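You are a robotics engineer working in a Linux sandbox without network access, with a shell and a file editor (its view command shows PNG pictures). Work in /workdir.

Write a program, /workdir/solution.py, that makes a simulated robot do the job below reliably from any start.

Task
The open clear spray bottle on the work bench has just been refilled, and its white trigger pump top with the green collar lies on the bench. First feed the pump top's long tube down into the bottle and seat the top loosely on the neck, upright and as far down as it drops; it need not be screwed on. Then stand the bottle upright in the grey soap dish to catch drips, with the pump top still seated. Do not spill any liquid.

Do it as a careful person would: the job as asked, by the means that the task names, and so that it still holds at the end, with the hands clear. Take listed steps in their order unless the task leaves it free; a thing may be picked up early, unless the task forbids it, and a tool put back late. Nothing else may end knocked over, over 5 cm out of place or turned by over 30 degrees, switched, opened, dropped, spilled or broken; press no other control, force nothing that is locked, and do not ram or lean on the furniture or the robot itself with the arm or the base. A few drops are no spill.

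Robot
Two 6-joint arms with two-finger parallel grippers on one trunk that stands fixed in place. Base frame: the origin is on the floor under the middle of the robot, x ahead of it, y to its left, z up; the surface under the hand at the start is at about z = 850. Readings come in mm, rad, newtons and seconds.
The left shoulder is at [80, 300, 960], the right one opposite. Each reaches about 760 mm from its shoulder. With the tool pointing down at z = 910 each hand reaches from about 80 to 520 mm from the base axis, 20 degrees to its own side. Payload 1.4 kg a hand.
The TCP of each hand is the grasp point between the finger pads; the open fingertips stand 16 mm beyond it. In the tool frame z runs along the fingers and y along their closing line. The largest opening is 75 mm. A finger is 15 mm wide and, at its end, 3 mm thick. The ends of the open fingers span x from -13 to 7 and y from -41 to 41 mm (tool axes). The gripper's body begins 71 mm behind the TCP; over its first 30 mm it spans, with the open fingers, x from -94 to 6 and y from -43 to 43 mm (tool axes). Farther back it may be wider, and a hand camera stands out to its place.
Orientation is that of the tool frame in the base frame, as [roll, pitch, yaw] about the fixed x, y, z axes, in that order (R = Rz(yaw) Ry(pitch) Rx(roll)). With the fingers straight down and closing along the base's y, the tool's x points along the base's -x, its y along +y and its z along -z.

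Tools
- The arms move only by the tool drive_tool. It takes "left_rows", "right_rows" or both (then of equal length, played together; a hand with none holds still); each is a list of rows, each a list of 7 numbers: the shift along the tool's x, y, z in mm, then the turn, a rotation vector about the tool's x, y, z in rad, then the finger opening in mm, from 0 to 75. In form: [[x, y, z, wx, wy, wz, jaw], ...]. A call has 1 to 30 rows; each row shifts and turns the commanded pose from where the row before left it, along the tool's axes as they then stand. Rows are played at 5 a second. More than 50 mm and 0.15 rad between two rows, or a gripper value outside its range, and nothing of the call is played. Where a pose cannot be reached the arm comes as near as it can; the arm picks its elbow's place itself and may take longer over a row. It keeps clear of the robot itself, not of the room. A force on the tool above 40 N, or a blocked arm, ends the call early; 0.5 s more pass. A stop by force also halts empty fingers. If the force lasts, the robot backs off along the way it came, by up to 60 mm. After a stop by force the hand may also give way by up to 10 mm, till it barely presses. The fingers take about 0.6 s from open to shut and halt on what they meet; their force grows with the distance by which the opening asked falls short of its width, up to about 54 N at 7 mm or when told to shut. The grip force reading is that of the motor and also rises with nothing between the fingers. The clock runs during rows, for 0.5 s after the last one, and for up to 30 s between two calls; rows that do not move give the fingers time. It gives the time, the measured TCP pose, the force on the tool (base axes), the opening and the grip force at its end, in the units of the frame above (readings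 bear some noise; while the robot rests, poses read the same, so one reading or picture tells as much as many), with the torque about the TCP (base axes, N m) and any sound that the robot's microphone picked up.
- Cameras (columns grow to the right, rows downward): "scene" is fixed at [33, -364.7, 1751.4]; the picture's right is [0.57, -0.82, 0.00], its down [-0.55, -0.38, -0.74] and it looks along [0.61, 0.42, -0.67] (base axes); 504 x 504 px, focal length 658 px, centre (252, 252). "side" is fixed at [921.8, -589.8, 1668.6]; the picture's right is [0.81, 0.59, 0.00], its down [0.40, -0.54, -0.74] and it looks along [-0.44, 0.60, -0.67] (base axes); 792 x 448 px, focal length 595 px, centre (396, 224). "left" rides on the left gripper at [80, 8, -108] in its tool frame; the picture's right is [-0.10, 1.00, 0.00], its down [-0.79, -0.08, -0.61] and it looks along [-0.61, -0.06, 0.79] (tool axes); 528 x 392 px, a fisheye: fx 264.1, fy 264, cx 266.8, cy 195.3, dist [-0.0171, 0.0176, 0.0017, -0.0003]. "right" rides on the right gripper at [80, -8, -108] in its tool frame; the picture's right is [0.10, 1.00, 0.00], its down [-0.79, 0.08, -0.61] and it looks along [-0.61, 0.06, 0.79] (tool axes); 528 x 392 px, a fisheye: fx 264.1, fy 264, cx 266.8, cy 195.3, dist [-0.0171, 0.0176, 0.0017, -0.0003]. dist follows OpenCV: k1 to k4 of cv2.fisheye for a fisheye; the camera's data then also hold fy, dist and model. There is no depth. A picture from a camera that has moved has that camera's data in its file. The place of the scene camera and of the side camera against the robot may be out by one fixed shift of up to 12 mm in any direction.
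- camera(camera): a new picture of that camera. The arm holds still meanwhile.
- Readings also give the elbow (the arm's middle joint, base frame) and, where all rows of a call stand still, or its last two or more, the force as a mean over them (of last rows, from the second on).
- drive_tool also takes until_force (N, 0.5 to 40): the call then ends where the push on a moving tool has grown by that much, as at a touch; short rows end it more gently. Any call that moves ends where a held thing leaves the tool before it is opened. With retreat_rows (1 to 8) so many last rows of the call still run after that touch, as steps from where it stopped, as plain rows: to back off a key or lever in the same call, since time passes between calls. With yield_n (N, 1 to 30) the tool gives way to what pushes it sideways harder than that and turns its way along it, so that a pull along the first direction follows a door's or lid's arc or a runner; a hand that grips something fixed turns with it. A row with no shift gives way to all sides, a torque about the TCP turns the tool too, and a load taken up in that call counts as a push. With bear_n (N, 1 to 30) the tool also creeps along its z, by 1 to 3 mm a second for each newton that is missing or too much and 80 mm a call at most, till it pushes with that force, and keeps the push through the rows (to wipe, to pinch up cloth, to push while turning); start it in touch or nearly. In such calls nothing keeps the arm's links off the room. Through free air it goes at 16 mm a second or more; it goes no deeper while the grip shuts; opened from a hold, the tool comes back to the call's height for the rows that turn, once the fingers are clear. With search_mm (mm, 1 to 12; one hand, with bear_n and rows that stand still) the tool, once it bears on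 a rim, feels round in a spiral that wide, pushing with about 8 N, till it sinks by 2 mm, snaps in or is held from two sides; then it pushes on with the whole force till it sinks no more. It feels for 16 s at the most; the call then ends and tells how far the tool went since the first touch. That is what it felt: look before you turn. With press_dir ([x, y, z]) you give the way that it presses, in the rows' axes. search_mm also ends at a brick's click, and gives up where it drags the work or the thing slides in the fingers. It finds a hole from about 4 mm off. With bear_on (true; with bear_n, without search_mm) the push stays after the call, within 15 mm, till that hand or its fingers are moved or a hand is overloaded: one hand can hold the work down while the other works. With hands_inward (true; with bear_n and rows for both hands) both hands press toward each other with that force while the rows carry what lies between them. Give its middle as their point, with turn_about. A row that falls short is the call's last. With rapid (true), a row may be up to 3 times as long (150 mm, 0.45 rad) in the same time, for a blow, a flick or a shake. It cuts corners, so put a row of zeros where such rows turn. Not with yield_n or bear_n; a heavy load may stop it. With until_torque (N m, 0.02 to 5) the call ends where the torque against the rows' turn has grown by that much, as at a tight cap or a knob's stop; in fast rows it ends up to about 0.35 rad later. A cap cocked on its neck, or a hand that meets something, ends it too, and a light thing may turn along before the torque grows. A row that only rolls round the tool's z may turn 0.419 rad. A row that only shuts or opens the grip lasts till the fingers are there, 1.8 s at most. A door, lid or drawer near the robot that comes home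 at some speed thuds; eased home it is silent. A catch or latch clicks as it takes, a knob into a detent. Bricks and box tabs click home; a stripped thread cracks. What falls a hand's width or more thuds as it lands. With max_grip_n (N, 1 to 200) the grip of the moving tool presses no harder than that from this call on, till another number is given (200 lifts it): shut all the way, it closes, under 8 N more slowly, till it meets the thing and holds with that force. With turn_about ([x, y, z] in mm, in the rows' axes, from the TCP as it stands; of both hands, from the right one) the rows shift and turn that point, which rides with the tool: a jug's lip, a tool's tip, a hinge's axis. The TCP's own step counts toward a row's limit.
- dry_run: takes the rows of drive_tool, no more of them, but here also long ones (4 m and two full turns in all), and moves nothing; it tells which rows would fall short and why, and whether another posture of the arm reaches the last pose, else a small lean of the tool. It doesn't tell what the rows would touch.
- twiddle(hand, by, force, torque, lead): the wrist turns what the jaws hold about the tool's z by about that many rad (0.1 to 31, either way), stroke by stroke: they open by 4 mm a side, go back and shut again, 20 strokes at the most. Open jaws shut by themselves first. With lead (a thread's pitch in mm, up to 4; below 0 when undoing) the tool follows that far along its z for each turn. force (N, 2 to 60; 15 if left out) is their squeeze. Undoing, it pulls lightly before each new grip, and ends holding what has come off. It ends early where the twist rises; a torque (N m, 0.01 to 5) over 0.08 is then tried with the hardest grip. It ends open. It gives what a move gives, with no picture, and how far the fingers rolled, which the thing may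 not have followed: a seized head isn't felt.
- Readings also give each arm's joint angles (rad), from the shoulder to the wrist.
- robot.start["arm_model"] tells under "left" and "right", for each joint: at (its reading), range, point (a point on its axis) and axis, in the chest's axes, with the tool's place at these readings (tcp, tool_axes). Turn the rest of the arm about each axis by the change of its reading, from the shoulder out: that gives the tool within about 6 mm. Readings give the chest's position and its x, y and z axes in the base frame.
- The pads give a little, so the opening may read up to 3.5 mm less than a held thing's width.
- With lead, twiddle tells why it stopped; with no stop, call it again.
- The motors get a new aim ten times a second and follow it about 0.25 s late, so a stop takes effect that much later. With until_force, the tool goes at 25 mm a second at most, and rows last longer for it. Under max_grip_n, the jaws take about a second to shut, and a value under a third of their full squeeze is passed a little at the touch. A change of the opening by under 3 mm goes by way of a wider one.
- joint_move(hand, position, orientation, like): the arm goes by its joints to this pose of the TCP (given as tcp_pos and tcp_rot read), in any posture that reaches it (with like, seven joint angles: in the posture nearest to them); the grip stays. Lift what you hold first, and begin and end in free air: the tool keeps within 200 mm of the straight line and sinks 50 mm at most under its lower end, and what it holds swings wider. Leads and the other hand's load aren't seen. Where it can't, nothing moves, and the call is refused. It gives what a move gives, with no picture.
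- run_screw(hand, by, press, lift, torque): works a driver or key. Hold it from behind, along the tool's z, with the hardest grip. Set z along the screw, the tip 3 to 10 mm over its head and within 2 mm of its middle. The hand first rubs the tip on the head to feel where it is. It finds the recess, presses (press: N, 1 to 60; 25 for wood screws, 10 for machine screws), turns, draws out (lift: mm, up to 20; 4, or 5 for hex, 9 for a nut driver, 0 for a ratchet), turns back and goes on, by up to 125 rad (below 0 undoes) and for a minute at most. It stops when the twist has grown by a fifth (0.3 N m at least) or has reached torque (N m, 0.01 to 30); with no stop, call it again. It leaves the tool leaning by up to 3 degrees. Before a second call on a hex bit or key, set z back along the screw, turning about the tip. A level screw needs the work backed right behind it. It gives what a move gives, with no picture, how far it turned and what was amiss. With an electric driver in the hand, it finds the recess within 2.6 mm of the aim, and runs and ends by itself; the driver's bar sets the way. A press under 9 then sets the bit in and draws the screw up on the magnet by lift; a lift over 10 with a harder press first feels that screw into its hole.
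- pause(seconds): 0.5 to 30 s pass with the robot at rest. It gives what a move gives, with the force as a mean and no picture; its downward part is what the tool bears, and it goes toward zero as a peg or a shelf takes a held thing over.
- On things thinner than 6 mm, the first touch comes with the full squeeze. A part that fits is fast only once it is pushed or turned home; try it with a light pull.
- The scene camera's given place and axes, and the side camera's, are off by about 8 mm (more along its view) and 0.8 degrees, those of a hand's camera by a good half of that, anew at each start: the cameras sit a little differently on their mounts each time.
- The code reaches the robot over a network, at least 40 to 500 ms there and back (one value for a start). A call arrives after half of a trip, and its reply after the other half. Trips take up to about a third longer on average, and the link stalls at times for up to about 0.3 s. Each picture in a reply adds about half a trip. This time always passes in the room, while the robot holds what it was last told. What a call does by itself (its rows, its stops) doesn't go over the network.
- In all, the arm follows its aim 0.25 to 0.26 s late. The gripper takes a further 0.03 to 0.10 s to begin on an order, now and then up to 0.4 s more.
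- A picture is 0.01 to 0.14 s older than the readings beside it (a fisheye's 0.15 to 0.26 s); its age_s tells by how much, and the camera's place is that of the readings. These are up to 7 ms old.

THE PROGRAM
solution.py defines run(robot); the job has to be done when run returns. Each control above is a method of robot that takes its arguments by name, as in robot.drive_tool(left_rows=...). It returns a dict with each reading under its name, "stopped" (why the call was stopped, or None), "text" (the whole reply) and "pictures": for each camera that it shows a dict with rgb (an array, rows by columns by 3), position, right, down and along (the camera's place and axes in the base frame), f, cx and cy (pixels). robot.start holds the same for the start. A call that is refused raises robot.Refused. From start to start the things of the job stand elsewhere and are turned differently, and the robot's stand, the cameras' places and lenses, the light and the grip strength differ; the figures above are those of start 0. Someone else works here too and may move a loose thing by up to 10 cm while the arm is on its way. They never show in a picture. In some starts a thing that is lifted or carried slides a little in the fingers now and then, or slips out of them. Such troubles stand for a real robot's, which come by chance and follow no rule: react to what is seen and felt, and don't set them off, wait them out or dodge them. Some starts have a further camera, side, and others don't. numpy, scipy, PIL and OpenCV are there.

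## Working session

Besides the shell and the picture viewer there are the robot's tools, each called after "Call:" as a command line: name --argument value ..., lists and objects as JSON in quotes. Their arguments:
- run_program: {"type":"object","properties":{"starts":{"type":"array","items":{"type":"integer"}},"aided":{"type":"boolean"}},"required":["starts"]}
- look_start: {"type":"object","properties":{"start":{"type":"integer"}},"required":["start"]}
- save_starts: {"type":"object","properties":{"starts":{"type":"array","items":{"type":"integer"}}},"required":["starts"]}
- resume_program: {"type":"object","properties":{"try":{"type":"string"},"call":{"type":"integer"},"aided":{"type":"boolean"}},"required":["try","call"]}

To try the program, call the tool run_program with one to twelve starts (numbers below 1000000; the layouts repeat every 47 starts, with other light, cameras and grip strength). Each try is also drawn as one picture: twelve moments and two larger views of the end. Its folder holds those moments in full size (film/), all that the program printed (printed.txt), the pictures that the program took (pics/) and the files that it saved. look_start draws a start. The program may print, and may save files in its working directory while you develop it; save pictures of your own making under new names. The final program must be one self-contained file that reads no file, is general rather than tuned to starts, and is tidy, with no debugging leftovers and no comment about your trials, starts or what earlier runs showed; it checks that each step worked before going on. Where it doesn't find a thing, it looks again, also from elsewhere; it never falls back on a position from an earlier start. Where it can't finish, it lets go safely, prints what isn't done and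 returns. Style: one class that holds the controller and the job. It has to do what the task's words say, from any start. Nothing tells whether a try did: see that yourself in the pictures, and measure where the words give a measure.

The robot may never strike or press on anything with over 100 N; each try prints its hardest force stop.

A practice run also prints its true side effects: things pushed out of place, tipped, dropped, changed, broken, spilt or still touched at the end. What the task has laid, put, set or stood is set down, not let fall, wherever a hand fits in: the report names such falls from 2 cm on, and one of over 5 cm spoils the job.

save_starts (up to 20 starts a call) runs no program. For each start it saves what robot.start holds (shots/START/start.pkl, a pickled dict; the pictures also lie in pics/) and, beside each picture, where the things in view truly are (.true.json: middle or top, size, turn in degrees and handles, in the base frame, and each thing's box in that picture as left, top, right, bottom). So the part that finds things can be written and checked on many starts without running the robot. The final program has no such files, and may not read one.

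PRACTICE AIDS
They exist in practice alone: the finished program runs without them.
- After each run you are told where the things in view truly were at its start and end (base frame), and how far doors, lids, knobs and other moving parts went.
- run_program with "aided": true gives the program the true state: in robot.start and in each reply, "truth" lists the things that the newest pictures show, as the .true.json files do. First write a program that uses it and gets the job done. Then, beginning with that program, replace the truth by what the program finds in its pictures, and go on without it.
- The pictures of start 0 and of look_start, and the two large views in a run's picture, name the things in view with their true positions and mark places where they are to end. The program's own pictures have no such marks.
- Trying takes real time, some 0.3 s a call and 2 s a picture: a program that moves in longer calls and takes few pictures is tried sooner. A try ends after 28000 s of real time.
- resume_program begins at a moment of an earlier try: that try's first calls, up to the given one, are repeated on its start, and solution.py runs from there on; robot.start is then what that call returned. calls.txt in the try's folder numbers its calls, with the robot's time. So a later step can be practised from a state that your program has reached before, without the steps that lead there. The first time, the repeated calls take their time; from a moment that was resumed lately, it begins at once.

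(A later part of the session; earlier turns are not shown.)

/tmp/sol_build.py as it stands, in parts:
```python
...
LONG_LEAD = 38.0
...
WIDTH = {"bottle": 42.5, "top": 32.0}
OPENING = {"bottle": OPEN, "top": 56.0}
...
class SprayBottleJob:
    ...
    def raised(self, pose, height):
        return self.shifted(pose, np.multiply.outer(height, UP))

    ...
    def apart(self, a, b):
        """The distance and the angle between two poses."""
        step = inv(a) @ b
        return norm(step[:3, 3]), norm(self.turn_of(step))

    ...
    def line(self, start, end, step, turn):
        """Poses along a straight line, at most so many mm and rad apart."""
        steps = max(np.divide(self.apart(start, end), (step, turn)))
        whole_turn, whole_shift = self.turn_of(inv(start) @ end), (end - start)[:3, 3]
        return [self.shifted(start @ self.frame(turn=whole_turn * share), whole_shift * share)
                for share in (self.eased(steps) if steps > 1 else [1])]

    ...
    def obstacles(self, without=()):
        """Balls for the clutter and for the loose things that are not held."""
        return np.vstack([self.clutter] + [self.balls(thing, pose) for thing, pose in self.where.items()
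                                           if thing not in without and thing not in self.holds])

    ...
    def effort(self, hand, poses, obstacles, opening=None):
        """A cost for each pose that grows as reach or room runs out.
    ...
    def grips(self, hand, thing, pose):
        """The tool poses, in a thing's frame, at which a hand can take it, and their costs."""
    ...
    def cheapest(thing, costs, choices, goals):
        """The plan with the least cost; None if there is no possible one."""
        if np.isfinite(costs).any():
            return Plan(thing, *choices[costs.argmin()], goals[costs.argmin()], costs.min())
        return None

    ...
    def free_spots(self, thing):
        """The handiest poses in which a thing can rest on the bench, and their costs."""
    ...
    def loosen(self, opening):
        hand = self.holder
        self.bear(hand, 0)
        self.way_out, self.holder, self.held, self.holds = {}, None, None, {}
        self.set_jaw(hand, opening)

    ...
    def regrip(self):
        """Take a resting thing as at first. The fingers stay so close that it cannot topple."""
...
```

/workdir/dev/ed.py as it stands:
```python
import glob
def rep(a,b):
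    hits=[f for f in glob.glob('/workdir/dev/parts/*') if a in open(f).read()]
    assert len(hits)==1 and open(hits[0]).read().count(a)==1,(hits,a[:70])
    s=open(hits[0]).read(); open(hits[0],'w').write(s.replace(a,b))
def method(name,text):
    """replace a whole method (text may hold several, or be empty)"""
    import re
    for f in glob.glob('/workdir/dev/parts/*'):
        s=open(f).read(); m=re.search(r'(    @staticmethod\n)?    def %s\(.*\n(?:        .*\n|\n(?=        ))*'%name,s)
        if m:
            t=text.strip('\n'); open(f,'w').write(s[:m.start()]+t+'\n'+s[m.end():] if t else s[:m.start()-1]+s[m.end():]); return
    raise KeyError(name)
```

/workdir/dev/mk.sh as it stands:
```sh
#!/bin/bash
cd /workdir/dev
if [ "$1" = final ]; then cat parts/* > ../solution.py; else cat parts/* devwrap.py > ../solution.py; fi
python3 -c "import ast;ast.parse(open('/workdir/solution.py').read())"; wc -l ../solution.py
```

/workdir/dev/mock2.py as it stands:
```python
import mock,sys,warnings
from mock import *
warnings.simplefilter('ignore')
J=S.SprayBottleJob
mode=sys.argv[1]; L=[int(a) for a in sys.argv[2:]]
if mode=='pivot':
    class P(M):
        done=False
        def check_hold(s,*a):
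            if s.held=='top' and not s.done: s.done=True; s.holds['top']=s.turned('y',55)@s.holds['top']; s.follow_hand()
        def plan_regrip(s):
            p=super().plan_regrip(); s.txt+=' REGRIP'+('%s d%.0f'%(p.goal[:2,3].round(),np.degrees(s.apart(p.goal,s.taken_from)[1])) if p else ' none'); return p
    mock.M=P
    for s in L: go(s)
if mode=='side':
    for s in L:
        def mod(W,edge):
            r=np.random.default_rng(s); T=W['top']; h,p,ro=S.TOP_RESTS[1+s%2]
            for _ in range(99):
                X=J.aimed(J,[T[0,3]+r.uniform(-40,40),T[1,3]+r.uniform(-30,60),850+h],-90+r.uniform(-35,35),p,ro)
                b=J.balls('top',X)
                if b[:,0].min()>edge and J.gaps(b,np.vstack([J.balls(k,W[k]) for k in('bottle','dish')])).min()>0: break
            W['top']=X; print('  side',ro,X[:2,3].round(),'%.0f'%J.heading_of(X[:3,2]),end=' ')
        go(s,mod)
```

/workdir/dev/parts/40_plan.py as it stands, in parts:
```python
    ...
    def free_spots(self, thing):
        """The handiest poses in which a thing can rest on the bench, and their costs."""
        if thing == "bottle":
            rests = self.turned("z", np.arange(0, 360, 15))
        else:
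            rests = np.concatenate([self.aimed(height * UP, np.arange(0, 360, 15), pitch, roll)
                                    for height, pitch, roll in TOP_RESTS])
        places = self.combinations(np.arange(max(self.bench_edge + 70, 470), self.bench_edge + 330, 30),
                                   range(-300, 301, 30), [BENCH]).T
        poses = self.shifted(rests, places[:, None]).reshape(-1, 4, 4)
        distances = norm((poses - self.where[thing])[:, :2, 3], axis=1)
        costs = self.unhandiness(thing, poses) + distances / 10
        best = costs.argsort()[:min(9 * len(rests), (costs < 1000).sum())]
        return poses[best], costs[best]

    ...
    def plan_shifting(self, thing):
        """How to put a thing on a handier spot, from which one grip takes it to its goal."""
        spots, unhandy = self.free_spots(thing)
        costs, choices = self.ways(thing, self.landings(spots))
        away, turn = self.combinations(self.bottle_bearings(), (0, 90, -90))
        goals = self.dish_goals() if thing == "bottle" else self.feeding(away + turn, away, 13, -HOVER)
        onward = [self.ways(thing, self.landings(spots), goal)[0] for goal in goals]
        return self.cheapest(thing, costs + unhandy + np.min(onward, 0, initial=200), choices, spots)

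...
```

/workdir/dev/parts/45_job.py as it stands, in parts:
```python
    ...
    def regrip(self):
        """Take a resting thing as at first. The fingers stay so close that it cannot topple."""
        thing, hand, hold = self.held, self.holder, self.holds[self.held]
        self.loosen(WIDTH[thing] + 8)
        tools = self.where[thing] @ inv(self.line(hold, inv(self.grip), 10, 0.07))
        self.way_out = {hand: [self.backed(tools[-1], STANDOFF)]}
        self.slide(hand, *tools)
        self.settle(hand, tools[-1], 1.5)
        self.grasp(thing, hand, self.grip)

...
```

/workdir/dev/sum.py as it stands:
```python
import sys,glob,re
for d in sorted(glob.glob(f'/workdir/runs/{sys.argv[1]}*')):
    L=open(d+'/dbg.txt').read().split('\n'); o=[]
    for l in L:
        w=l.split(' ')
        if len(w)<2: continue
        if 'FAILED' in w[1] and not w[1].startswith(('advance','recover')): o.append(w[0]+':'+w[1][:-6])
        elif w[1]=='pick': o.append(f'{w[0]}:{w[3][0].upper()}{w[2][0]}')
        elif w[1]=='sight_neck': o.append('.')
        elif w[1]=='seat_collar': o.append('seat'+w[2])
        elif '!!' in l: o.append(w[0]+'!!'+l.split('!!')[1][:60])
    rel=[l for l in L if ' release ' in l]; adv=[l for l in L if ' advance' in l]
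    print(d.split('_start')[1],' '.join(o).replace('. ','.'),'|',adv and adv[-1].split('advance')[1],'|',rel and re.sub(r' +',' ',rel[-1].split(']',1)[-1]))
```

```bash
cd /workdir/dev; sed -i "s/s.holds\['top'\]=s.turned('y',55)@/s.holds['top']=s.turned('y',50-(s.tilt_of(s.holds['top'])-90))@/" mock2.py; export OMP_NUM_THREADS=1; (python3 mock2.py pivot 0 1 2 3 5 6 7 8 9 10 11 12  > /tmp/m1.txt 2>&1 &  python3 mock2.py pivot 13 14 16 17 18 19 20 21 22 27 41 45 > /tmp/m2.txt 2>&1; wait); cat /tmp/m1.txt /tmp/m2.txt | sed 's/feed.*//; s/bottle/b/g'
```

```text
0 e360  c35 r:top(12,-8) REGRIP none aside[ 567. -255.] 
1 e310  c17 r:top(0,0) REGRIP[470. -90.] d151 aside[470. -90.] 
2 e310  c17 r:top(0,0) REGRIP[470. -90.] d151 aside[470. -90.] 
3 e410  c41 r:top(12,8) REGRIP[ 510. -180.] d16 aside[ 510. -180.] 
5 e360  c34 r:top(12,0) REGRIP[ 470. -240.] d16 aside[ 470. -240.] 
6 e310  c64 l:b(-66,0) aside[590.   0.] c40 r:top(12,0) REGRIP[ 470. -120.] d31 aside[ 470. -120.] 
7 e360  c33 r:top(12,0) REGRIP[ 530. -120.] d31 aside[ 530. -120.] 
8 e310  c28 r:top(12,8) REGRIP[470. -60.] d31 aside[470. -60.] 
9 e410  c68 r:b(33,0) aside[570. -90.] c33 r:top(0,16) 
10 e260  c24 r:top(0,8) REGRIP[ 470. -180.] d46 aside[ 470. -180.] 
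11 e410  c81 r:b(12,0) aside[480.  30.] c20 r:top(12,0) REGRIP none aside[ 507. -223.] 
12 e360  c60 r:b(31,0) aside[470.  -0.] c40 r:top(12,16) 
13 e360  c21 r:top(12,0) REGRIP[ 470. -240.] d16 aside[ 470. -240.] 
14 e360  c46 r:top(12,-8) REGRIP none aside[ 541. -108.] 
16 e310  c31 r:top(12,0) REGRIP[ 470. -150.] d31 aside[ 470. -150.] 
17 e360  c45 r:b(18,0) aside[470.  60.] c21 r:top(12,0) REGRIP none aside[ 529. -220.] 
18 e260  c36 r:top(0,8) REGRIP[470. -90.] d46 aside[485. -84.] 
19 e360  c53 r:b(21,0) aside[470. -30.] c31 r:top(12,8) REGRIP none aside[ 570. -170.] 
20 e310  c27 r:top(12,0) REGRIP[ 470. -150.] d31 aside[ 470. -150.] 
21 e310  c20 r:top(0,0) REGRIP[470. -90.] d151 aside[470. -90.] 
22 e510  c28 r:top(12,0) REGRIP none aside[ 580. -218.] 
27 e360  c73 r:b(29,0) aside[470.  60.] c179 r:top(-90,16) REGRIP none aside[476. -86.] aside[ 470. -120.] c74 r:top(-90,0) 
41 e260  c12 r:top(0,0) REGRIP[ 470. -270.] d31 aside[ 470. -270.] 
45 e310  c22 r:top(12,0) REGRIP[ 470. -150.] d31 aside[ 470. -150.] 
```

```bash
cd /workdir/dev; sed -i "s/50-(s.tilt_of(s.holds\['top'\])-90)/50-(90-s.tilt_of(s.holds['top']))/; s/else ' none')/else ' none %s %s'%(np.round(s.clearance(s.holder,s.holding(s.taken_from),s.obstacles(),56)),s.joints_for(s.holder,s.holding(s.taken_from)).round(2)))/" mock2.py; export OMP_NUM_THREADS=1; (python3 mock2.py pivot 0 1 2 3 5 6 7 8 9 10 11 12  > /tmp/m1.txt 2>&1 &  python3 mock2.py pivot 13 14 16 17 18 19 20 21 22 27 41 45 > /tmp/m2.txt 2>&1; wait); cat /tmp/m1.txt /tmp/m2.txt | sed 's/feed.*//; s/bottle/b/g'
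```

```text
0 e360  c35 r:top(12,-8) REGRIP[470. -90.] d166 aside[494. -79.] 
1 e310  c17 r:top(0,0) REGRIP[470. -90.] d151 aside[470. -90.] 
2 e310  c17 r:top(0,0) REGRIP[470. -90.] d151 aside[470. -90.] 
3 e410  c41 r:top(12,8) REGRIP[ 510. -180.] d16 aside[ 510. -180.] 
5 e360  c34 r:top(12,0) REGRIP[ 470. -240.] d16 aside[ 470. -240.] 
6 e310  c64 l:b(-66,0) aside[590.   0.] c40 r:top(12,0) REGRIP[ 470. -120.] d31 aside[ 470. -120.] 
7 e360  c33 r:top(12,0) REGRIP[ 530. -120.] d31 aside[ 530. -120.] 
8 e310  c28 r:top(12,8) REGRIP[ 470. -150.] d31 aside[ 470. -150.] 
9 e410  c68 r:b(33,0) aside[570. -90.] c33 r:top(0,16) REGRIP[ 480. -210.] d179 aside[ 480. -210.] 
10 e260  c24 r:top(0,8) REGRIP[ 470. -180.] d46 aside[ 470. -180.] 
11 e410  c81 r:b(12,0) aside[480.  30.] c20 r:top(12,0) REGRIP none [66.  9.] [ 0.43  0.97  0.75  1.93 -1.    2.38] aside[ 507. -223.] 
advance: the right arm has no clear way
advance: the right arm has no clear way
12 e360  c60 r:b(31,0) aside[470.  -0.] c40 r:top(12,16) REGRIP none [-42.   9.] [ 0.58  1.39  0.    2.43 -0.92  2.59] aside[ 543. -118.] aside[ 560. -120.] c46 r:top(12,16) 
13 e360  c21 r:top(12,0) REGRIP[ 470. -240.] d16 aside[ 470. -240.] 
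14 e360  c46 r:top(12,-8) REGRIP[470. -90.] d166 aside[494. -79.] 
16 e310  c31 r:top(12,0) REGRIP[ 470. -150.] d31 aside[ 470. -150.] 
17 e360  c45 r:b(18,0) aside[470.  60.] c21 r:top(12,0) REGRIP none [97.  9.] [ 0.42  1.04  0.61  1.98 -1.01  2.36] aside[ 529. -220.] 
18 e260  c36 r:top(0,8) REGRIP[470. -90.] d46 aside[485. -84.] 
19 e360  c53 r:b(21,0) aside[470. -30.] c31 r:top(12,8) REGRIP none [-29.   9.] [ 0.48  1.37  0.    2.34 -0.98  2.46] aside[ 565. -167.] 
20 e310  c27 r:top(12,0) REGRIP[ 470. -150.] d31 aside[ 470. -150.] 
21 e310  c20 r:top(0,0) REGRIP[470. -90.] d151 aside[470. -90.] 
22 e510  c28 r:top(12,0) REGRIP none [21.  9.] [ 0.39  1.35  0.    2.23 -1.02  2.3 ] aside[ 580. -218.] 
27 e360  c73 r:b(29,0) aside[470.  60.] c179 r:top(-90,16) REGRIP none [ 71. -76.] [ 0.18  0.72  2.08 -1.19  0.93  0.05] aside[476. -86.] aside[ 470. -120.] c74 r:top(-90,0) 
41 e260  c12 r:top(0,0) REGRIP[ 470. -270.] d31 aside[ 470. -270.] 
45 e310  c22 r:top(12,0) REGRIP[ 470. -150.] d31 aside[ 470. -150.] 
```

```bash
cd /workdir/dev; cat > /tmp/e2.py <<'E'
from ed import *
rep('"""The handiest poses in which a thing can rest on the bench, and their costs."""','"""The poses in which a thing can safely rest on the bench and their costs, handiest first."""')
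rep('best = costs.argsort()[:min(9 * len(rests), (costs < 1000).sum())]','best = costs.argsort()[:(costs < 1000).sum()]')
rep('''        spots, unhandy = self.free_spots(thing)
''','''        spots, unhandy = (values[:220 if thing == "bottle" else 650] for values in self.free_spots(thing))
''')
method('plan_regrip','''
    def regrips(self, turn):
        """Grips that lead from the present one back to the first, so many rad apart."""
        hold = self.holds[self.held]
        return inv([hold] + self.line(hold, inv(self.grip), 140 * turn, turn))

    def plan_regrip(self):
        """Where to rest the top so that the hand has room to take it anew."""
        (spots, costs), grips = self.free_spots("top"), self.regrips(0.4)
        tools = np.concatenate([spots[:, None] @ grips, self.raised(spots[:, None], 50) @ grips[[0, -1]]], 1)
        costs = costs / 4 + self.effort(self.holder, tools, self.obstacles(), OPENING["top"]).mean(1)
        return self.cheapest("top", costs, [(self.holder, self.grip)] * len(spots), spots)
''')
rep('''        thing, hand, hold = self.held, self.holder, self.holds[self.held]
        self.loosen(WIDTH[thing] + 8)
        tools = self.where[thing] @ inv(self.line(hold, inv(self.grip), 10, 0.07))
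''','''        thing, hand, tools = self.held, self.holder, self.where[self.held] @ self.regrips(0.07)
        self.loosen(WIDTH[thing] + 8)
''')
E
PYTHONPATH=. python3 /tmp/e2.py; sed -i "s/s.turned('y',50-(90-s.tilt_of(s.holds\['top'\])))/s.turned('y',(50-(90-s.tilt_of(s.holds['top'])))*(1 if s.holds['top'][0,2]<0 else -.5))/" mock2.py;  export OMP_NUM_THREADS=1; (python3 mock2.py pivot 0 1 2 3 5 6 7 8 9 10 11 12  > /tmp/m1.txt 2>&1 &  python3 mock2.py pivot 13 14 16 17 18 19 20 21 22 27 41 45 > /tmp/m2.txt 2>&1; wait); cat /tmp/m1.txt /tmp/m2.txt | sed 's/feed.*pics//; s/bottle/b/g'
```

```text
0 e360  c35 r:top(12,-8) REGRIP[ 470. -120.] d166 aside[ 480. -116.]  91 2s
1 e310  c17 r:top(0,0) REGRIP[470. -90.] d151 aside[470. -90.]  75 1s
2 e310  c17 r:top(0,0) REGRIP[470. -90.] d151 aside[470. -90.]  75 1s
3 e410  c41 r:top(12,8) REGRIP[ 510. -240.] d16 aside[ 510. -240.]  75 1s
5 e360  c34 r:top(12,0) REGRIP[ 470. -270.] d16 aside[ 470. -270.]  75 1s
6 e310  c64 l:b(-66,0) aside[590.   0.] c40 r:top(12,0) REGRIP[ 500. -120.] d31 aside[ 500. -120.]  91 3s
7 e360  c33 r:top(12,0) REGRIP[ 530. -150.] d31 aside[ 530. -150.]  75 1s
8 e310  c28 r:top(12,8) REGRIP[ 470. -150.] d31 aside[ 470. -150.]  75 1s
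9 e410  c68 r:b(33,0) aside[570. -90.] c33 r:top(0,16) REGRIP[ 480. -210.] d179 aside[ 480. -210.]  91 3s
10 e260  c24 r:top(0,8) REGRIP[ 470. -180.] d46 aside[ 470. -180.]  75 1s
11 e410  c81 r:b(12,0) aside[480.  30.] c20 r:top(12,0) REGRIP[ 510. -270.] d16 aside[ 510. -270.]  95 3s
12 e360  c60 r:b(31,0) aside[470.  -0.] c40 r:top(12,16) REGRIP[ 470. -300.] d16 aside[ 470. -300.]  97 2s
13 e360  c21 r:top(12,0) REGRIP[ 470. -270.] d16 aside[ 470. -270.]  75 1s
14 e360  c46 r:top(12,-8) REGRIP[ 470. -120.] d166 aside[ 480. -116.]  75 1s
16 e310  c31 r:top(12,0) REGRIP[ 470. -150.] d31 aside[ 470. -150.]  75 1s
17 e360  c45 r:b(18,0) aside[470.  60.] c21 r:top(12,0) REGRIP[ 470. -270.] d16 aside[ 470. -270.]  91 2s
18 e260  c36 r:top(0,8) REGRIP[ 470. -120.] d46 aside[ 470. -120.]  75 1s
19 e360  c53 r:b(21,0) aside[470. -30.] c31 r:top(12,8) REGRIP[ 470. -270.] d16 aside[ 470. -270.]  99 2s
20 e310  c27 r:top(12,0) REGRIP[ 470. -150.] d31 aside[ 470. -150.]  75 1s
21 e310  c20 r:top(0,0) REGRIP[470. -90.] d151 aside[470. -90.]  75 1s
22 e510  c28 r:top(12,0) REGRIP none [21.  9.] [ 0.39  1.35  0.    2.23 -1.02  2.3 ] aside[ 580. -218.]  75 1s
27 e360  c73 r:b(29,0) aside[470.  60.] c179 r:top(-90,16) REGRIP[ 470. -120.] d124 aside[ 470. -120.] aside[ 470. -120.] c74 r:top(-90,0)  113 4s
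41 e260  c12 r:top(0,0) REGRIP[ 470. -270.] d46 aside[ 470. -270.]  75 1s
45 e310  c22 r:top(12,0) REGRIP[ 470. -150.] d31 aside[ 470. -150.]  75 1s
```

```bash
cd /workdir/dev; ./mk.sh
```

```text
1533 ../solution.py
```

Call:
run_program --starts '[3,6,9,12,88,16,20,21,23,24]' --aided true

```text
start 3: the program ran to its end; ended at 261 s after 191 calls; force stops 0; side effects: none; picture: runs/021_start3/film.png
truly, at the start (base frame, mm): spray head middle [487.0, -55.0, 883.0], turned -91.0 degrees; spray bottle middle [625.0, -91.0, 969.0], turned -170.0 degrees; soap dish middle [633.0, 68.0, 862.0], turned -22.0 degrees; spray nozzle middle [486.0, -182.0, 859.0], turned to 90.0 degrees (shut 0.0, open 90.0); trigger middle [486.0, -148.0, 868.0], turned to -0.0 degrees (shut 0.0, open 19.0); left bench drawer middle [621.0, 407.0, 712.0], slid to 0.0 (shut 0.0, open 340.0); middle bench drawer middle [621.0, -120.0, 712.0], slid to 0.0 (shut 0.0, open 340.0); measuring jug middle [728.0, -370.0, 922.0], turned -120.0 degrees; scouring sponge middle [750.0, 450.0, 865.0]; bottle brush middle [613.0, -700.0, 882.0], turned -88.0 degrees; right bench drawer middle [621.0, -647.0, 712.0], slid to 0.0 (shut 0.0, open 340.0)
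truly, at the end (base frame, mm): spray head middle [633.0, 69.0, 1013.0], turned -14.0 degrees; spray bottle middle [632.0, 69.0, 978.0], turned 155.0 degrees; soap dish middle [633.0, 68.0, 862.0], turned -22.0 degrees
truly, parts that move: spray nozzle turns from 0 (shut) to 90 (open) degrees: 90 at the start, 90 to 90 on the way, 90 at the end; trigger turns from 0 (shut) to 19 (open) degrees: -0 at the start, -0 to -0 on the way, -0 at the end; left bench drawer slides from 0 (shut) to 340 (open) mm: 0 at the start, 0 to 0 on the way, 0 at the end; middle bench drawer slides from 0 (shut) to 340 (open) mm: 0 at the start, 0 to 0 on the way, 0 at the end; right bench drawer slides from 0 (shut) to 340 (open) mm: 0 at the start, 0 to 0 on the way, 0 at the end; utility room light switch turns from -7 (shut) to 7 (open) degrees: 7 at the start, 7 to 7 on the way, 7 at the end; bathroom light switch turns from -7 (shut) to 7 (open) degrees: 7 at the start, 7 to 7 on the way, 7 at the end

start 6: the program ran to its end; ended at 403 s after 313 calls; force stops 0; side effects: none; picture: runs/021_start6/film.png
truly, at the start (base frame, mm): spray head middle [499.0, -56.0, 883.0], turned -91.0 degrees; spray bottle middle [584.0, -107.0, 969.0], turned -132.0 degrees; soap dish middle [625.0, 131.0, 862.0], turned -9.0 degrees; spray nozzle middle [498.0, -183.0, 859.0], turned to 90.0 degrees (shut 0.0, open 90.0); trigger middle [498.0, -149.0, 868.0], turned to -0.0 degrees (shut 0.0, open 19.0); left bench drawer middle [521.0, 307.0, 712.0], slid to 0.0 (shut 0.0, open 340.0); middle bench drawer middle [521.0, -220.0, 712.0], slid to 0.0 (shut 0.0, open 340.0); scouring sponge middle [650.0, 350.0, 865.0]; measuring jug middle [740.0, -372.0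, 922.0], turned -120.0 degrees; bar of soap middle [810.0, 310.0, 865.0], turned -75.0 degrees; nail brush middle [810.0, 450.0, 867.0], turned -70.0 degrees; bottle brush middle [625.0, -701.0, 882.0], turned -88.0 degrees
truly, at the end (base frame, mm): spray head middle [624.0, 139.0, 1013.0], turned 99.0 degrees; spray bottle middle [625.0, 138.0, 978.0], turned -11.0 degrees; soap dish middle [625.0, 131.0, 862.0], turned -9.0 degrees; spray nozzle middle [617.0, 186.0, 1134.0], turned to 90.0 degrees (shut 0.0, open 90.0); trigger middle [619.0, 171.0, 1102.0], turned to -0.0 degrees (shut 0.0, open 19.0); scouring sponge middle [650.0, 350.0, 865.0]
truly, parts that move: spray nozzle turns from 0 (shut) to 90 (open) degrees: 90 at the start, 90 to 90 on the way, 90 at the end; trigger turns from 0 (shut) to 19 (open) degrees: -0 at the start, -0 to -0 on the way, -0 at the end; left bench drawer slides from 0 (shut) to 340 (open) mm: 0 at the start, 0 to 0 on the way, 0 at the end; middle bench drawer slides from 0 (shut) to 340 (open) mm: 0 at the start, 0 to 0 on the way, 0 at the end; utility room light switch turns from -7 (shut) to 7 (open) degrees: 7 at the start, 7 to 7 on the way, 7 at the end; bathroom light switch turns from -7 (shut) to 7 (open) degrees: 7 at the start, 7 to 7 on the way, 7 at the end; soap dispenser pump slides from 0 (shut) to 13 (open) mm: -0 at the start, -0 to -0 on the way, -0 at the end

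start 9: the program ran to its end; ended at 250 s after 182 calls; force stops 0; side effects: none; picture: runs/021_start9/film.png
truly, at the start (base frame, mm): spray head middle [463.0, -55.0, 883.0], turned -91.0 degrees; spray bottle middle [677.0, -113.0, 969.0], turned -21.0 degrees; soap dish middle [580.0, 87.0, 862.0], turned 143.0 degrees; spray nozzle middle [462.0, -182.0, 859.0], turned to 90.0 degrees (shut 0.0, open 90.0); trigger middle [462.0, -148.0, 868.0], turned to -0.0 degrees (shut 0.0, open 19.0); left bench drawer middle [621.0, 407.0, 712.0], slid to 0.0 (shut 0.0, open 340.0); measuring jug middle [705.0, -370.0, 922.0], turned -120.0 degrees; middle bench drawer middle [621.0, -120.0, 712.0], slid to 0.0 (shut 0.0, open 340.0); scouring sponge middle [750.0, 450.0, 865.0]; bottle brush middle [589.0, -700.0, 882.0], turned -88.0 degrees; right bench drawer middle [621.0, -647.0, 712.0], slid to 0.0 (shut 0.0, open 340.0)
truly, at the end (base frame, mm): spray head middle [581.0, 88.0, 1013.0], turned -11.0 degrees; spray bottle middle [580.0, 88.0, 978.0], turned -41.0 degrees; soap dish middle [580.0, 87.0, 862.0], turned 143.0 degrees; utility room light switch middle [163.0, 683.0, 1203.0], turned to 7.0 degrees (shut -7.0, open 7.0); bathroom light switch middle [136.0, 683.0, 1203.0], turned to 7.0 degrees (shut -7.0, open 7.0); trigger middle [613.0, 81.0, 1102.0], turned to -0.0 degrees (shut 0.0, open 19.0); measuring jug middle [705.0, -370.0, 922.0], turned -120.0 degrees
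truly, parts that move: spray nozzle turns from 0 (shut) to 90 (open) degrees: 90 at the start, 90 to 90 on the way, 90 at the end; trigger turns from 0 (shut) to 19 (open) degrees: -0 at the start, -0 to -0 on the way, -0 at the end; left bench drawer slides from 0 (shut) to 340 (open) mm: 0 at the start, 0 to 0 on the way, 0 at the end; middle bench drawer slides from 0 (shut) to 340 (open) mm: 0 at the start, 0 to 0 on the way, 0 at the end; right bench drawer slides from 0 (shut) to 340 (open) mm: 0 at the start, 0 to 0 on the way, 0 at the end; utility room light switch turns from -7 (shut) to 7 (open) degrees: 7 at the start, 7 to 7 on the way, 7 at the end; bathroom light switch turns from -7 (shut) to 7 (open) degrees: 7 at the start, 7 to 7 on the way, 7 at the end

start 12: the program ran to its end; ended at 322 s after 260 calls; force stops 0; side effects: none; picture: runs/021_start12/film.png
truly, at the start (base frame, mm): spray head middle [549.0, -46.0, 883.0], turned -91.0 degrees; spray bottle middle [736.0, -121.0, 969.0], turned 79.0 degrees; soap dish middle [747.0, 166.0, 862.0], turned -82.0 degrees; spray nozzle middle [548.0, -173.0, 859.0], turned to 90.0 degrees (shut 0.0, open 90.0); trigger middle [548.0, -139.0, 868.0], turned to -0.0 degrees (shut 0.0, open 19.0); left bench drawer middle [571.0, 307.0, 712.0], slid to 0.0 (shut 0.0, open 340.0); middle bench drawer middle [571.0, -220.0, 712.0], slid to 0.0 (shut 0.0, open 340.0); scouring sponge middle [700.0, 350.0, 865.0]; measuring jug middle [790.0, -362.0, 922.0], turned -120.0 degrees
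truly, at the end (base frame, mm): spray head middle [748.0, 165.0, 1013.0], turned 31.0 degrees; spray bottle middle [747.0, 165.0, 978.0], turned 96.0 degrees; soap dish middle [747.0, 166.0, 862.0], turned -82.0 degrees
truly, parts that move: spray nozzle turns from 0 (shut) to 90 (open) degrees: 90 at the start, 90 to 90 on the way, 90 at the end; trigger turns from 0 (shut) to 19 (open) degrees: -0 at the start, -0 to -0 on the way, -0 at the end; left bench drawer slides from 0 (shut) to 340 (open) mm: 0 at the start, 0 to 0 on the way, 0 at the end; middle bench drawer slides from 0 (shut) to 340 (open) mm: 0 at the start, 0 to 0 on the way, 0 at the end; utility room light switch turns from -7 (shut) to 7 (open) degrees: 7 at the start, 7 to 7 on the way, 7 at the end; bathroom light switch turns from -7 (shut) to 7 (open) degrees: 7 at the start, 7 to 7 on the way, 7 at the end; soap dispenser pump slides from 0 (shut) to 13 (open) mm: -0 at the start, -0 to -0 on the way, -0 at the end
advance: the bottle has slid down in the fingers

start 88: the program ran to its end; ended at 230 s after 179 calls; force stops 0; side effects: none; picture: runs/021_start88/film.png
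truly, at the start (base frame, mm): spray head middle [449.0, -194.0, 883.0], turned -91.0 degrees; spray bottle middle [531.0, -138.0, 969.0], turned -69.0 degrees; soap dish middle [587.0, 108.0, 862.0], turned -78.0 degrees; trigger middle [448.0, -287.0, 868.0], turned to -0.0 degrees (shut 0.0, open 19.0); spray nozzle middle [448.0, -321.0, 859.0], turned to 90.0 degrees (shut 0.0, open 90.0); left bench drawer middle [471.0, 307.0, 712.0], slid to 0.0 (shut 0.0, open 340.0); scouring sponge middle [600.0, 350.0, 865.0]; middle bench drawer middle [471.0, -220.0, 712.0], slid to 0.0 (shut 0.0, open 340.0); bar of soap middle [760.0, 310.0, 865.0], turned -75.0 degrees; nail brush middle [760.0, 450.0, 867.0], turned -70.0 degrees; measuring jug middle [690.0, -510.0, 922.0], turned -120.0 degrees
truly, at the end (base frame, mm): spray head middle [588.0, 111.0, 1013.0], turned -22.0 degrees; spray bottle middle [588.0, 111.0, 978.0], turned -77.0 degrees; soap dish middle [587.0, 108.0, 862.0], turned -78.0 degrees; scouring sponge middle [600.0, 350.0, 865.0]; trigger middle [619.0, 99.0, 1102.0], turned to -0.0 degrees (shut 0.0, open 19.0); spray nozzle middle [632.0, 93.0, 1134.0], turned to 90.0 degrees (shut 0.0, open 90.0); left bench drawer middle [471.0, 307.0, 712.0], slid to 0.0 (shut 0.0, open 340.0); measuring jug middle [690.0, -510.0, 922.0], turned -120.0 degrees
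truly, parts that move: trigger turns from 0 (shut) to 19 (open) degrees: -0 at the start, -0 to -0 on the way, -0 at the end; spray nozzle turns from 0 (shut) to 90 (open) degrees: 90 at the start, 90 to 90 on the way, 90 at the end; left bench drawer slides from 0 (shut) to 340 (open) mm: 0 at the start, 0 to 0 on the way, 0 at the end; middle bench drawer slides from 0 (shut) to 340 (open) mm: 0 at the start, 0 to 0 on the way, 0 at the end; utility room light switch turns from -7 (shut) to 7 (open) degrees: 7 at the start, 7 to 7 on the way, 7 at the end; shower gel bottle flip lid turns from 0 (shut) to 150 (open) degrees: -0 at the start, -0 to -0 on the way, -0 at the end; soap dispenser pump slides from 0 (shut) to 13 (open) mm: -0 at the start, -0 to -0 on the way, -0 at the end

start 16: the program ran to its end; ended at 225 s after 178 calls; force stops 0; side effects: none; picture: runs/021_start16/film.png
truly, at the start (base frame, mm): spray head middle [499.0, -237.0, 883.0], turned -91.0 degrees; spray bottle middle [593.0, -274.0, 969.0], turned 61.0 degrees; soap dish middle [551.0, 1.0, 862.0], turned -61.0 degrees; trigger middle [498.0, -330.0, 868.0], turned to -0.0 degrees (shut 0.0, open 19.0); spray nozzle middle [498.0, -364.0, 859.0], turned to 90.0 degrees (shut 0.0, open 90.0); left bench drawer middle [521.0, 307.0, 712.0], slid to 0.0 (shut 0.0, open 340.0); scouring sponge middle [650.0, 350.0, 865.0]; middle bench drawer middle [521.0, -220.0, 712.0], slid to 0.0 (shut 0.0, open 340.0); bar of soap middle [810.0, 310.0, 865.0], turned -75.0 degrees; nail brush middle [810.0, 450.0, 867.0], turned -70.0 degrees
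truly, at the end (base frame, mm): spray head middle [555.0, 2.0, 1013.0], turned 35.0 degrees; spray bottle middle [555.0, 2.0, 978.0], turned 120.0 degrees; soap dish middle [551.0, 1.0, 862.0], turned -60.0 degrees; utility room light switch middle [63.0, 583.0, 1203.0], turned to 7.0 degrees (shut -7.0, open 7.0); bathroom light switch middle [36.0, 583.0, 1203.0], turned to 7.0 degrees (shut -7.0, open 7.0); scouring sponge middle [650.0, 350.0, 865.0]; trigger middle [582.0, 21.0, 1102.0], turned to -0.0 degrees (shut 0.0, open 19.0); spray nozzle middle [594.0, 29.0, 1134.0], turned to 90.0 degrees (shut 0.0, open 90.0)
truly, parts that move: trigger turns from 0 (shut) to 19 (open) degrees: -0 at the start, -0 to -0 on the way, -0 at the end; spray nozzle turns from 0 (shut) to 90 (open) degrees: 90 at the start, 90 to 90 on the way, 90 at the end; left bench drawer slides from 0 (shut) to 340 (open) mm: 0 at the start, 0 to 0 on the way, 0 at the end; middle bench drawer slides from 0 (shut) to 340 (open) mm: 0 at the start, 0 to 0 on the way, 0 at the end; utility room light switch turns from -7 (shut) to 7 (open) degrees: 7 at the start, 7 to 7 on the way, 7 at the end; bathroom light switch turns from -7 (shut) to 7 (open) degrees: 7 at the start, 7 to 7 on the way, 7 at the end

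start 20: the program ran to its end; ended at 233 s after 192 calls; force stops 0; side effects: none; picture: runs/021_start20/film.png
truly, at the start (base frame, mm): spray head middle [499.0, -112.0, 883.0], turned -91.0 degrees; spray bottle middle [592.0, -38.0, 969.0], turned 161.0 degrees; soap dish middle [595.0, 123.0, 862.0], turned -35.0 degrees; spray nozzle middle [498.0, -239.0, 859.0], turned to 90.0 degrees (shut 0.0, open 90.0); trigger middle [498.0, -205.0, 868.0], turned to -0.0 degrees (shut 0.0, open 19.0); middle bench drawer middle [521.0, -270.0, 712.0], slid to 0.0 (shut 0.0, open 340.0); left bench drawer middle [521.0, 257.0, 712.0], slid to 0.0 (shut 0.0, open 340.0); scouring sponge middle [650.0, 300.0, 865.0]; measuring jug middle [740.0, -427.0, 922.0], turned -120.0 degrees; bar of soap middle [810.0, 260.0, 865.0], turned -75.0 degrees; nail brush middle [810.0, 400.0, 867.0], turned -70.0 degrees
truly, at the end (base frame, mm): spray head middle [591.0, 120.0, 1013.0], turned -6.0 degrees; spray bottle middle [590.0, 120.0, 978.0], turned 136.0 degrees; soap dish middle [595.0, 123.0, 862.0], turned -35.0 degrees; utility room light switch middle [63.0, 533.0, 1203.0], turned to 7.0 degrees (shut -7.0, open 7.0); bathroom light switch middle [36.0, 533.0, 1203.0], turned to 7.0 degrees (shut -7.0, open 7.0); trigger middle [623.0, 117.0, 1102.0], turned to -0.0 degrees (shut 0.0, open 19.0); spray nozzle middle [638.0, 115.0, 1134.0], turned to 90.0 degrees (shut 0.0, open 90.0); scouring sponge middle [650.0, 300.0, 865.0]
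truly, parts that move: spray nozzle turns from 0 (shut) to 90 (open) degrees: 90 at the start, 90 to 90 on the way, 90 at the end; trigger turns from 0 (shut) to 19 (open) degrees: -0 at the start, -0 to -0 on the way, -0 at the end; middle bench drawer slides from 0 (shut) to 340 (open) mm: 0 at the start, 0 to 0 on the way, 0 at the end; left bench drawer slides from 0 (shut) to 340 (open) mm: 0 at the start, 0 to 0 on the way, 0 at the end; utility room light switch turns from -7 (shut) to 7 (open) degrees: 7 at the start, 7 to 7 on the way, 7 at the end; bathroom light switch turns from -7 (shut) to 7 (open) degrees: 7 at the start, 7 to 7 on the way, 7 at the end; soap dispenser pump slides from 0 (shut) to 13 (open) mm: -0 at the start, -0 to -0 on the way, -0 at the end

start 21: the program ran to its end; ended at 275 s after 186 calls; force stops 0; side effects: none; picture: runs/021_start21/film.png
truly, at the start (base frame, mm): spray head middle [427.0, -155.0, 883.0], turned -91.0 degrees; spray bottle middle [671.0, -75.0, 969.0], turned -174.0 degrees; soap dish middle [567.0, 103.0, 862.0], turned 146.0 degrees; spray nozzle middle [426.0, -282.0, 859.0], turned to 90.0 degrees (shut 0.0, open 90.0); trigger middle [426.0, -248.0, 868.0], turned to -0.0 degrees (shut 0.0, open 19.0); left bench drawer middle [521.0, 307.0, 712.0], slid to 0.0 (shut 0.0, open 340.0); scouring sponge middle [650.0, 350.0, 865.0]; middle bench drawer middle [521.0, -220.0, 712.0], slid to 0.0 (shut 0.0, open 340.0); measuring jug middle [669.0, -470.0, 922.0], turned -120.0 degrees; bar of soap middle [810.0, 310.0, 865.0], turned -75.0 degrees; nail brush middle [810.0, 450.0, 867.0], turned -70.0 degrees
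truly, at the end (base frame, mm): spray head middle [566.0, 104.0, 1013.0], turned -36.0 degrees; spray bottle middle [565.0, 105.0, 978.0], turned 140.0 degrees; soap dish middle [567.0, 103.0, 862.0], turned 146.0 degrees; trigger middle [593.0, 85.0, 1102.0], turned to -0.0 degrees (shut 0.0, open 19.0); spray nozzle middle [604.0, 77.0, 1134.0], turned to 90.0 degrees (shut 0.0, open 90.0); scouring sponge middle [650.0, 350.0, 865.0]; measuring jug middle [669.0, -470.0, 922.0], turned -120.0 degrees
truly, parts that move: spray nozzle turns from 0 (shut) to 90 (open) degrees: 90 at the start, 90 to 90 on the way, 90 at the end; trigger turns from 0 (shut) to 19 (open) degrees: -0 at the start, -0 to -0 on the way, -0 at the end; left bench drawer slides from 0 (shut) to 340 (open) mm: 0 at the start, 0 to 0 on the way, 0 at the end; middle bench drawer slides from 0 (shut) to 340 (open) mm: 0 at the start, 0 to 0 on the way, 0 at the end; utility room light switch turns from -7 (shut) to 7 (open) degrees: 7 at the start, 7 to 7 on the way, 7 at the end; bathroom light switch turns from -7 (shut) to 7 (open) degrees: 7 at the start, 7 to 7 on the way, 7 at the end; shower gel bottle flip lid turns from 0 (shut) to 150 (open) degrees: -0 at the start, -0 to -0 on the way, -0 at the end; junior shampoo bottle flip lid turns from 0 (shut) to 150 (open) degrees: -0 at the start, -0 to -0 on the way, -0 at the end

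start 23: the program ran to its end; ended at 311 s after 224 calls; force stops 0; side effects: none; picture: runs/021_start23/film.png
truly, at the start (base frame, mm): spray head middle [495.0, -55.0, 883.0], turned -91.0 degrees; spray bottle middle [579.0, 67.0, 969.0], turned 73.0 degrees; soap dish middle [732.0, 14.0, 862.0], turned -27.0 degrees; trigger middle [494.0, -148.0, 868.0], turned to -0.0 degrees (shut 0.0, open 19.0); left bench drawer middle [621.0, 407.0, 712.0], slid to 0.0 (shut 0.0, open 340.0); middle bench drawer middle [621.0, -120.0, 712.0], slid to 0.0 (shut 0.0, open 340.0); measuring jug middle [736.0, -370.0, 922.0], turned -120.0 degrees; scouring sponge middle [750.0, 450.0, 865.0]; bottle brush middle [621.0, -700.0, 882.0], turned -88.0 degrees; right bench drawer middle [621.0, -647.0, 712.0], slid to 0.0 (shut 0.0, open 340.0)
truly, at the end (base frame, mm): spray head middle [734.0, 13.0, 1013.0], turned -72.0 degrees; spray bottle middle [734.0, 14.0, 978.0], turned -26.0 degrees; soap dish middle [732.0, 14.0, 862.0], turned -27.0 degrees
truly, parts that move: trigger turns from 0 (shut) to 19 (open) degrees: -0 at the start, -0 to -0 on the way, -0 at the end; left bench drawer slides from 0 (shut) to 340 (open) mm: 0 at the start, 0 to 0 on the way, 0 at the end; middle bench drawer slides from 0 (shut) to 340 (open) mm: 0 at the start, 0 to 0 on the way, 0 at the end; right bench drawer slides from 0 (shut) to 340 (open) mm: 0 at the start, 0 to 0 on the way, 0 at the end; spray nozzle turns from 0 (shut) to 90 (open) degrees: 90 at the start, 90 to 90 on the way, 90 at the end; utility room light switch turns from -7 (shut) to 7 (open) degrees: 7 at the start, 7 to 7 on the way, 7 at the end; bathroom light switch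 turns from -7 (shut) to 7 (open) degrees: 7 at the start, 7 to 7 on the way, 7 at the end

start 24: the program ran to its end; ended at 231 s after 175 calls; force stops 0; side effects: none; picture: runs/021_start24/film.png
truly, at the start (base frame, mm): spray head middle [549.0, -148.0, 883.0], turned -91.0 degrees; spray bottle middle [642.0, -28.0, 969.0], turned 65.0 degrees; soap dish middle [642.0, 159.0, 862.0], turned -49.0 degrees; spray nozzle middle [548.0, -275.0, 859.0], turned to 90.0 degrees (shut 0.0, open 90.0); trigger middle [548.0, -241.0, 868.0], turned to -0.0 degrees (shut 0.0, open 19.0); left bench drawer middle [571.0, 357.0, 712.0], slid to 0.0 (shut 0.0, open 340.0); middle bench drawer middle [571.0, -170.0, 712.0], slid to 0.0 (shut 0.0, open 340.0); scouring sponge middle [700.0, 400.0, 865.0]; measuring jug middle [790.0, -463.0, 922.0], turned -120.0 degrees
truly, at the end (base frame, mm): spray head middle [642.0, 162.0, 1013.0], turned 62.0 degrees; spray bottle middle [642.0, 162.0, 978.0], turned 131.0 degrees; soap dish middle [642.0, 159.0, 862.0], turned -49.0 degrees; utility room light switch middle [113.0, 633.0, 1203.0], turned to 7.0 degrees (shut -7.0, open 7.0); bathroom light switch middle [86.0, 633.0, 1203.0], turned to 7.0 degrees (shut -7.0, open 7.0); trigger middle [658.0, 191.0, 1102.0], turned to -0.0 degrees (shut 0.0, open 19.0); spray nozzle middle [665.0, 204.0, 1134.0], turned to 90.0 degrees (shut 0.0, open 90.0)
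truly, parts that move: spray nozzle turns from 0 (shut) to 90 (open) degrees: 90 at the start, 90 to 90 on the way, 90 at the end; trigger turns from 0 (shut) to 19 (open) degrees: -0 at the start, -0 to -0 on the way, -0 at the end; left bench drawer slides from 0 (shut) to 340 (open) mm: 0 at the start, 0 to 0 on the way, 0 at the end; middle bench drawer slides from 0 (shut) to 340 (open) mm: 0 at the start, 0 to 0 on the way, 0 at the end; utility room light switch turns from -7 (shut) to 7 (open) degrees: 7 at the start, 7 to 7 on the way, 7 at the end; bathroom light switch turns from -7 (shut) to 7 (open) degrees: 7 at the start, 7 to 7 on the way, 7 at the end; soap dispenser pump slides from 0 (shut) to 13 (open) mm: -0 at the start, -0 to -0 on the way, -0 at the end
```

```bash
cd /workdir/dev; cp -r parts old/parts_021; python3 sum.py 021; for s in 3 6 88; do echo == $s; grep -E "pick|lift 110|lower|plan_feed|release" ../runs/021_start$s/dbg.txt | cut -c1-140 | head -22; done; echo; grep -B3 -A6 "check_hold!FAILED" ../runs/021_start12/dbg.txt | cut -c1-170
```

```text
12 56:Rb 124:Rt ..seat223.2 202:Lb 213:check_hold! 213:carry_bottle! |  True t=314.5 |  tilt 0 top-b [ 0.8 0.4 234. ] tilt 0 in dish [ 1. -0.1 9. ] 178
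16 55:Rt ..seat221.6 137:Rb |  True t=218.4 |  tilt 0 top-b [ 0. 0.1 234. ] tilt 0 in dish [1.1 4. 9. ] 180
20 59:Rt ...seat202.4 ..seat219.6 152:Lb |  True t=226.5 |  tilt 0 top-b [ 0.7 -0. 234. ] tilt 0 in dish [-2.4 -5.3 9. ] 171
21 54:Rt ..seat203.9 .seat219.9 146:Rb |  True t=267.9 |  tilt 0 in dish [ 2.8 -0.5 9. ] -6
23 56:Rt ..seat221.5 137:Lb 184:Lb |  True t=302.7 |  tilt 0 top-b [ -0.4 -0.9 234. ] tilt 0 in dish [1.8 0.9 9. ] 1
24 57:Rt ..seat219.5 132:Lb |  True t=223.6 |  tilt 0 top-b [ 0.3 -0. 234. ] tilt 0 in dish [-2.3 2. 9. ] 180
3 63:Rt ..seat219.9 147:Lb |  True t=253.3 |  tilt 0 top-b [ 0.6 -0.1 234. ] tilt 0 in dish [-1.3 0.6 9. ] 177
6 57:Lb 103:Rt ...seat203.8 .seat204.1 ..seat204.7 ...seat203.4 .seat203.5 ..seat219.8 271:Lb |  True t=396.6 |  tilt 0 top-b [ -0.6 0.9 234. ] tilt 0 in dish [-1.1 6.9 9. ] -2
88 57:Rt ..seat221.9 141:Rb |  True t=224.0 |  tilt 0 top-b [ 0.1 -0.1 234. ] tilt 0 in dish [-2.7 1.6 9. ] 1
9 58:Rt ..seat221.4 138:Rb |  True t=243.0 |  tilt 0 top-b [ 0.8 0.1 234. ] tilt 0 in dish [ 0.6 -0.8 9. ] 176
== 3
42 plan_feeding right [ 8.  20.3 13. ]
63 pick top right gap 31.0 [  0.6   2.9 -14.6] [  0.8  -7.7 -11.1] err 3.2 -1.5 -0.2 / -1 0 -7
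65 lift 110 err 3.6 -1.6 -0.5 / -1 0 -7
67 plan_feeding right [ 8.  20.3 13. ]
113 release TRUE bottle [624. -90. 850.] tilt 0 top-b [  0.2   0.8 233. ] tilt 0
147 pick bottle left gap 41.4 [171.9   0.5 -37.5] [ 2.8  9.9 29.9] err 0.6 0.8 -1.4 / -2
171 lower 0.2 TRUE bottle [631.  70. 859.] tilt 1 top-b [ -1.3   0.1 233.9] tilt 1 in dish [-2.6  1.1  9. ] 177
174 release TRUE bottle [632.  69. 859.] tilt 0 top-b [  0.6  -0.1 234. ] tilt 0 in dish [-1.3  0.6  9. ] 177
== 6
42 plan_feeding right [ 0.  20.2 13. ]
57 pick bottle left gap 43.2 [173.1   0.2  -7.3] [  0.2   0.1 120. ] err -2.2 -0.3 -3.0 / -1
71 lower -0.0 TRUE bottle [591. -31. 850.] tilt 3 top-b [ -92.6 -103.1   48.1] tilt 79
74 release TRUE bottle [596. -29. 850.] tilt 0 top-b [ -97.6 -105.1   48.1] tilt 79
85 plan_feeding right [16. 27. 13.]
103 pick top right gap 31.5 [ 0.1 -0.5 -9.2] [  0.7  -7.9 -12.3] err 0.3 -1.4 -1.0 / -1 -0 -1
107 lift 110 err 0.2 -2.3 -1.1 / -1 0 -1
109 plan_feeding right [16. 27. 13.]
243 release TRUE bottle [597. -28. 850.] tilt 0 top-b [  0.   -0.2 233. ] tilt 0
271 pick bottle left gap 41.1 [170.5  -0.1  -6. ] [ -0.1   0.  137.2] err -2.4 -1.6 -2.1 / -1
293 lower 3.0 TRUE bottle [622. 135. 859.] tilt 2 top-b [ -2.6  -2.1 234.4] tilt 2 in dish [-3.6  3.5  9. ] -2
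296 release TRUE bottle [625. 138. 859.] tilt 0 top-b [ -0.6   0.9 234. ] tilt 0 in dish [-1.1  6.9  9. ] -2
== 88
42 plan_feeding right [ 8.  18.9  5. ]
57 pick top right gap 31.9 [  0.7  -1.1 -10.4] [ -0.    0.2 -11.9] ?
59 lift 110 ?
61 plan_feeding right [344.  -42.9   0. ]
109 release TRUE bottle [ 530. -137.  850.] tilt 0 top-b [  1.   -0.2 233. ] tilt 0
141 pick bottle right gap 44.3 [170.2  -0.3 -35.5] [ 7.9  8.  89.8] err 0.7 -0.2 -1.2 / -1
159 lower 4.8 TRUE bottle [583. 108. 859.] tilt 3 top-b [ -3.3  -2.6 234.3] tilt 3 in dish [-0.8 -3.9  9. ] 1
162 release TRUE bottle [588. 111. 859.] tilt 0 top-b [  0.1  -0.1 234. ] tilt 0 in dish [-2.7  1.6  9. ] 1

207 check_hold [167.1   0.4  -3.2] [ -2.1  -1.  118.3] err 4.7 -2.7 6.4 / -2  q 0.44 0.41 0.31 0.27
207 confirm dish err 2.3 -2.8 -1.5 / -4 moved 8.4 q 0.80 0.79
211 lift 42.0 err 26.4 0.9 40.6 / -6
213 check_hold!FAILED [198.   -7.8 -12.3] [ -0.7   2.6 111.3] err 15.9 -2.8 9.3 / -13  q 0.38 0.30 0.43 0.32
213 carry_bottle!FAILED err 15.9 -2.8 9.3 / -13 TRUE bottle [636. 104. 852.] tilt 7 top-b [ 12.6   6.1 236.1] tilt 7
213 advance!FAILED FAILED t=255.2
220 recover False
224 lift 15.0 err 16.2 -8.7 9.3 / -14
226 check_hold [180.   -0.2 -17.8] [  4.1   3.4 121.8] err 5.6 -3.0 -1.6 / -12  q 0.48 0.50 0.45 0.39
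229 lift 42.0 err 14.9 -4.4 -0.5 / -12
```

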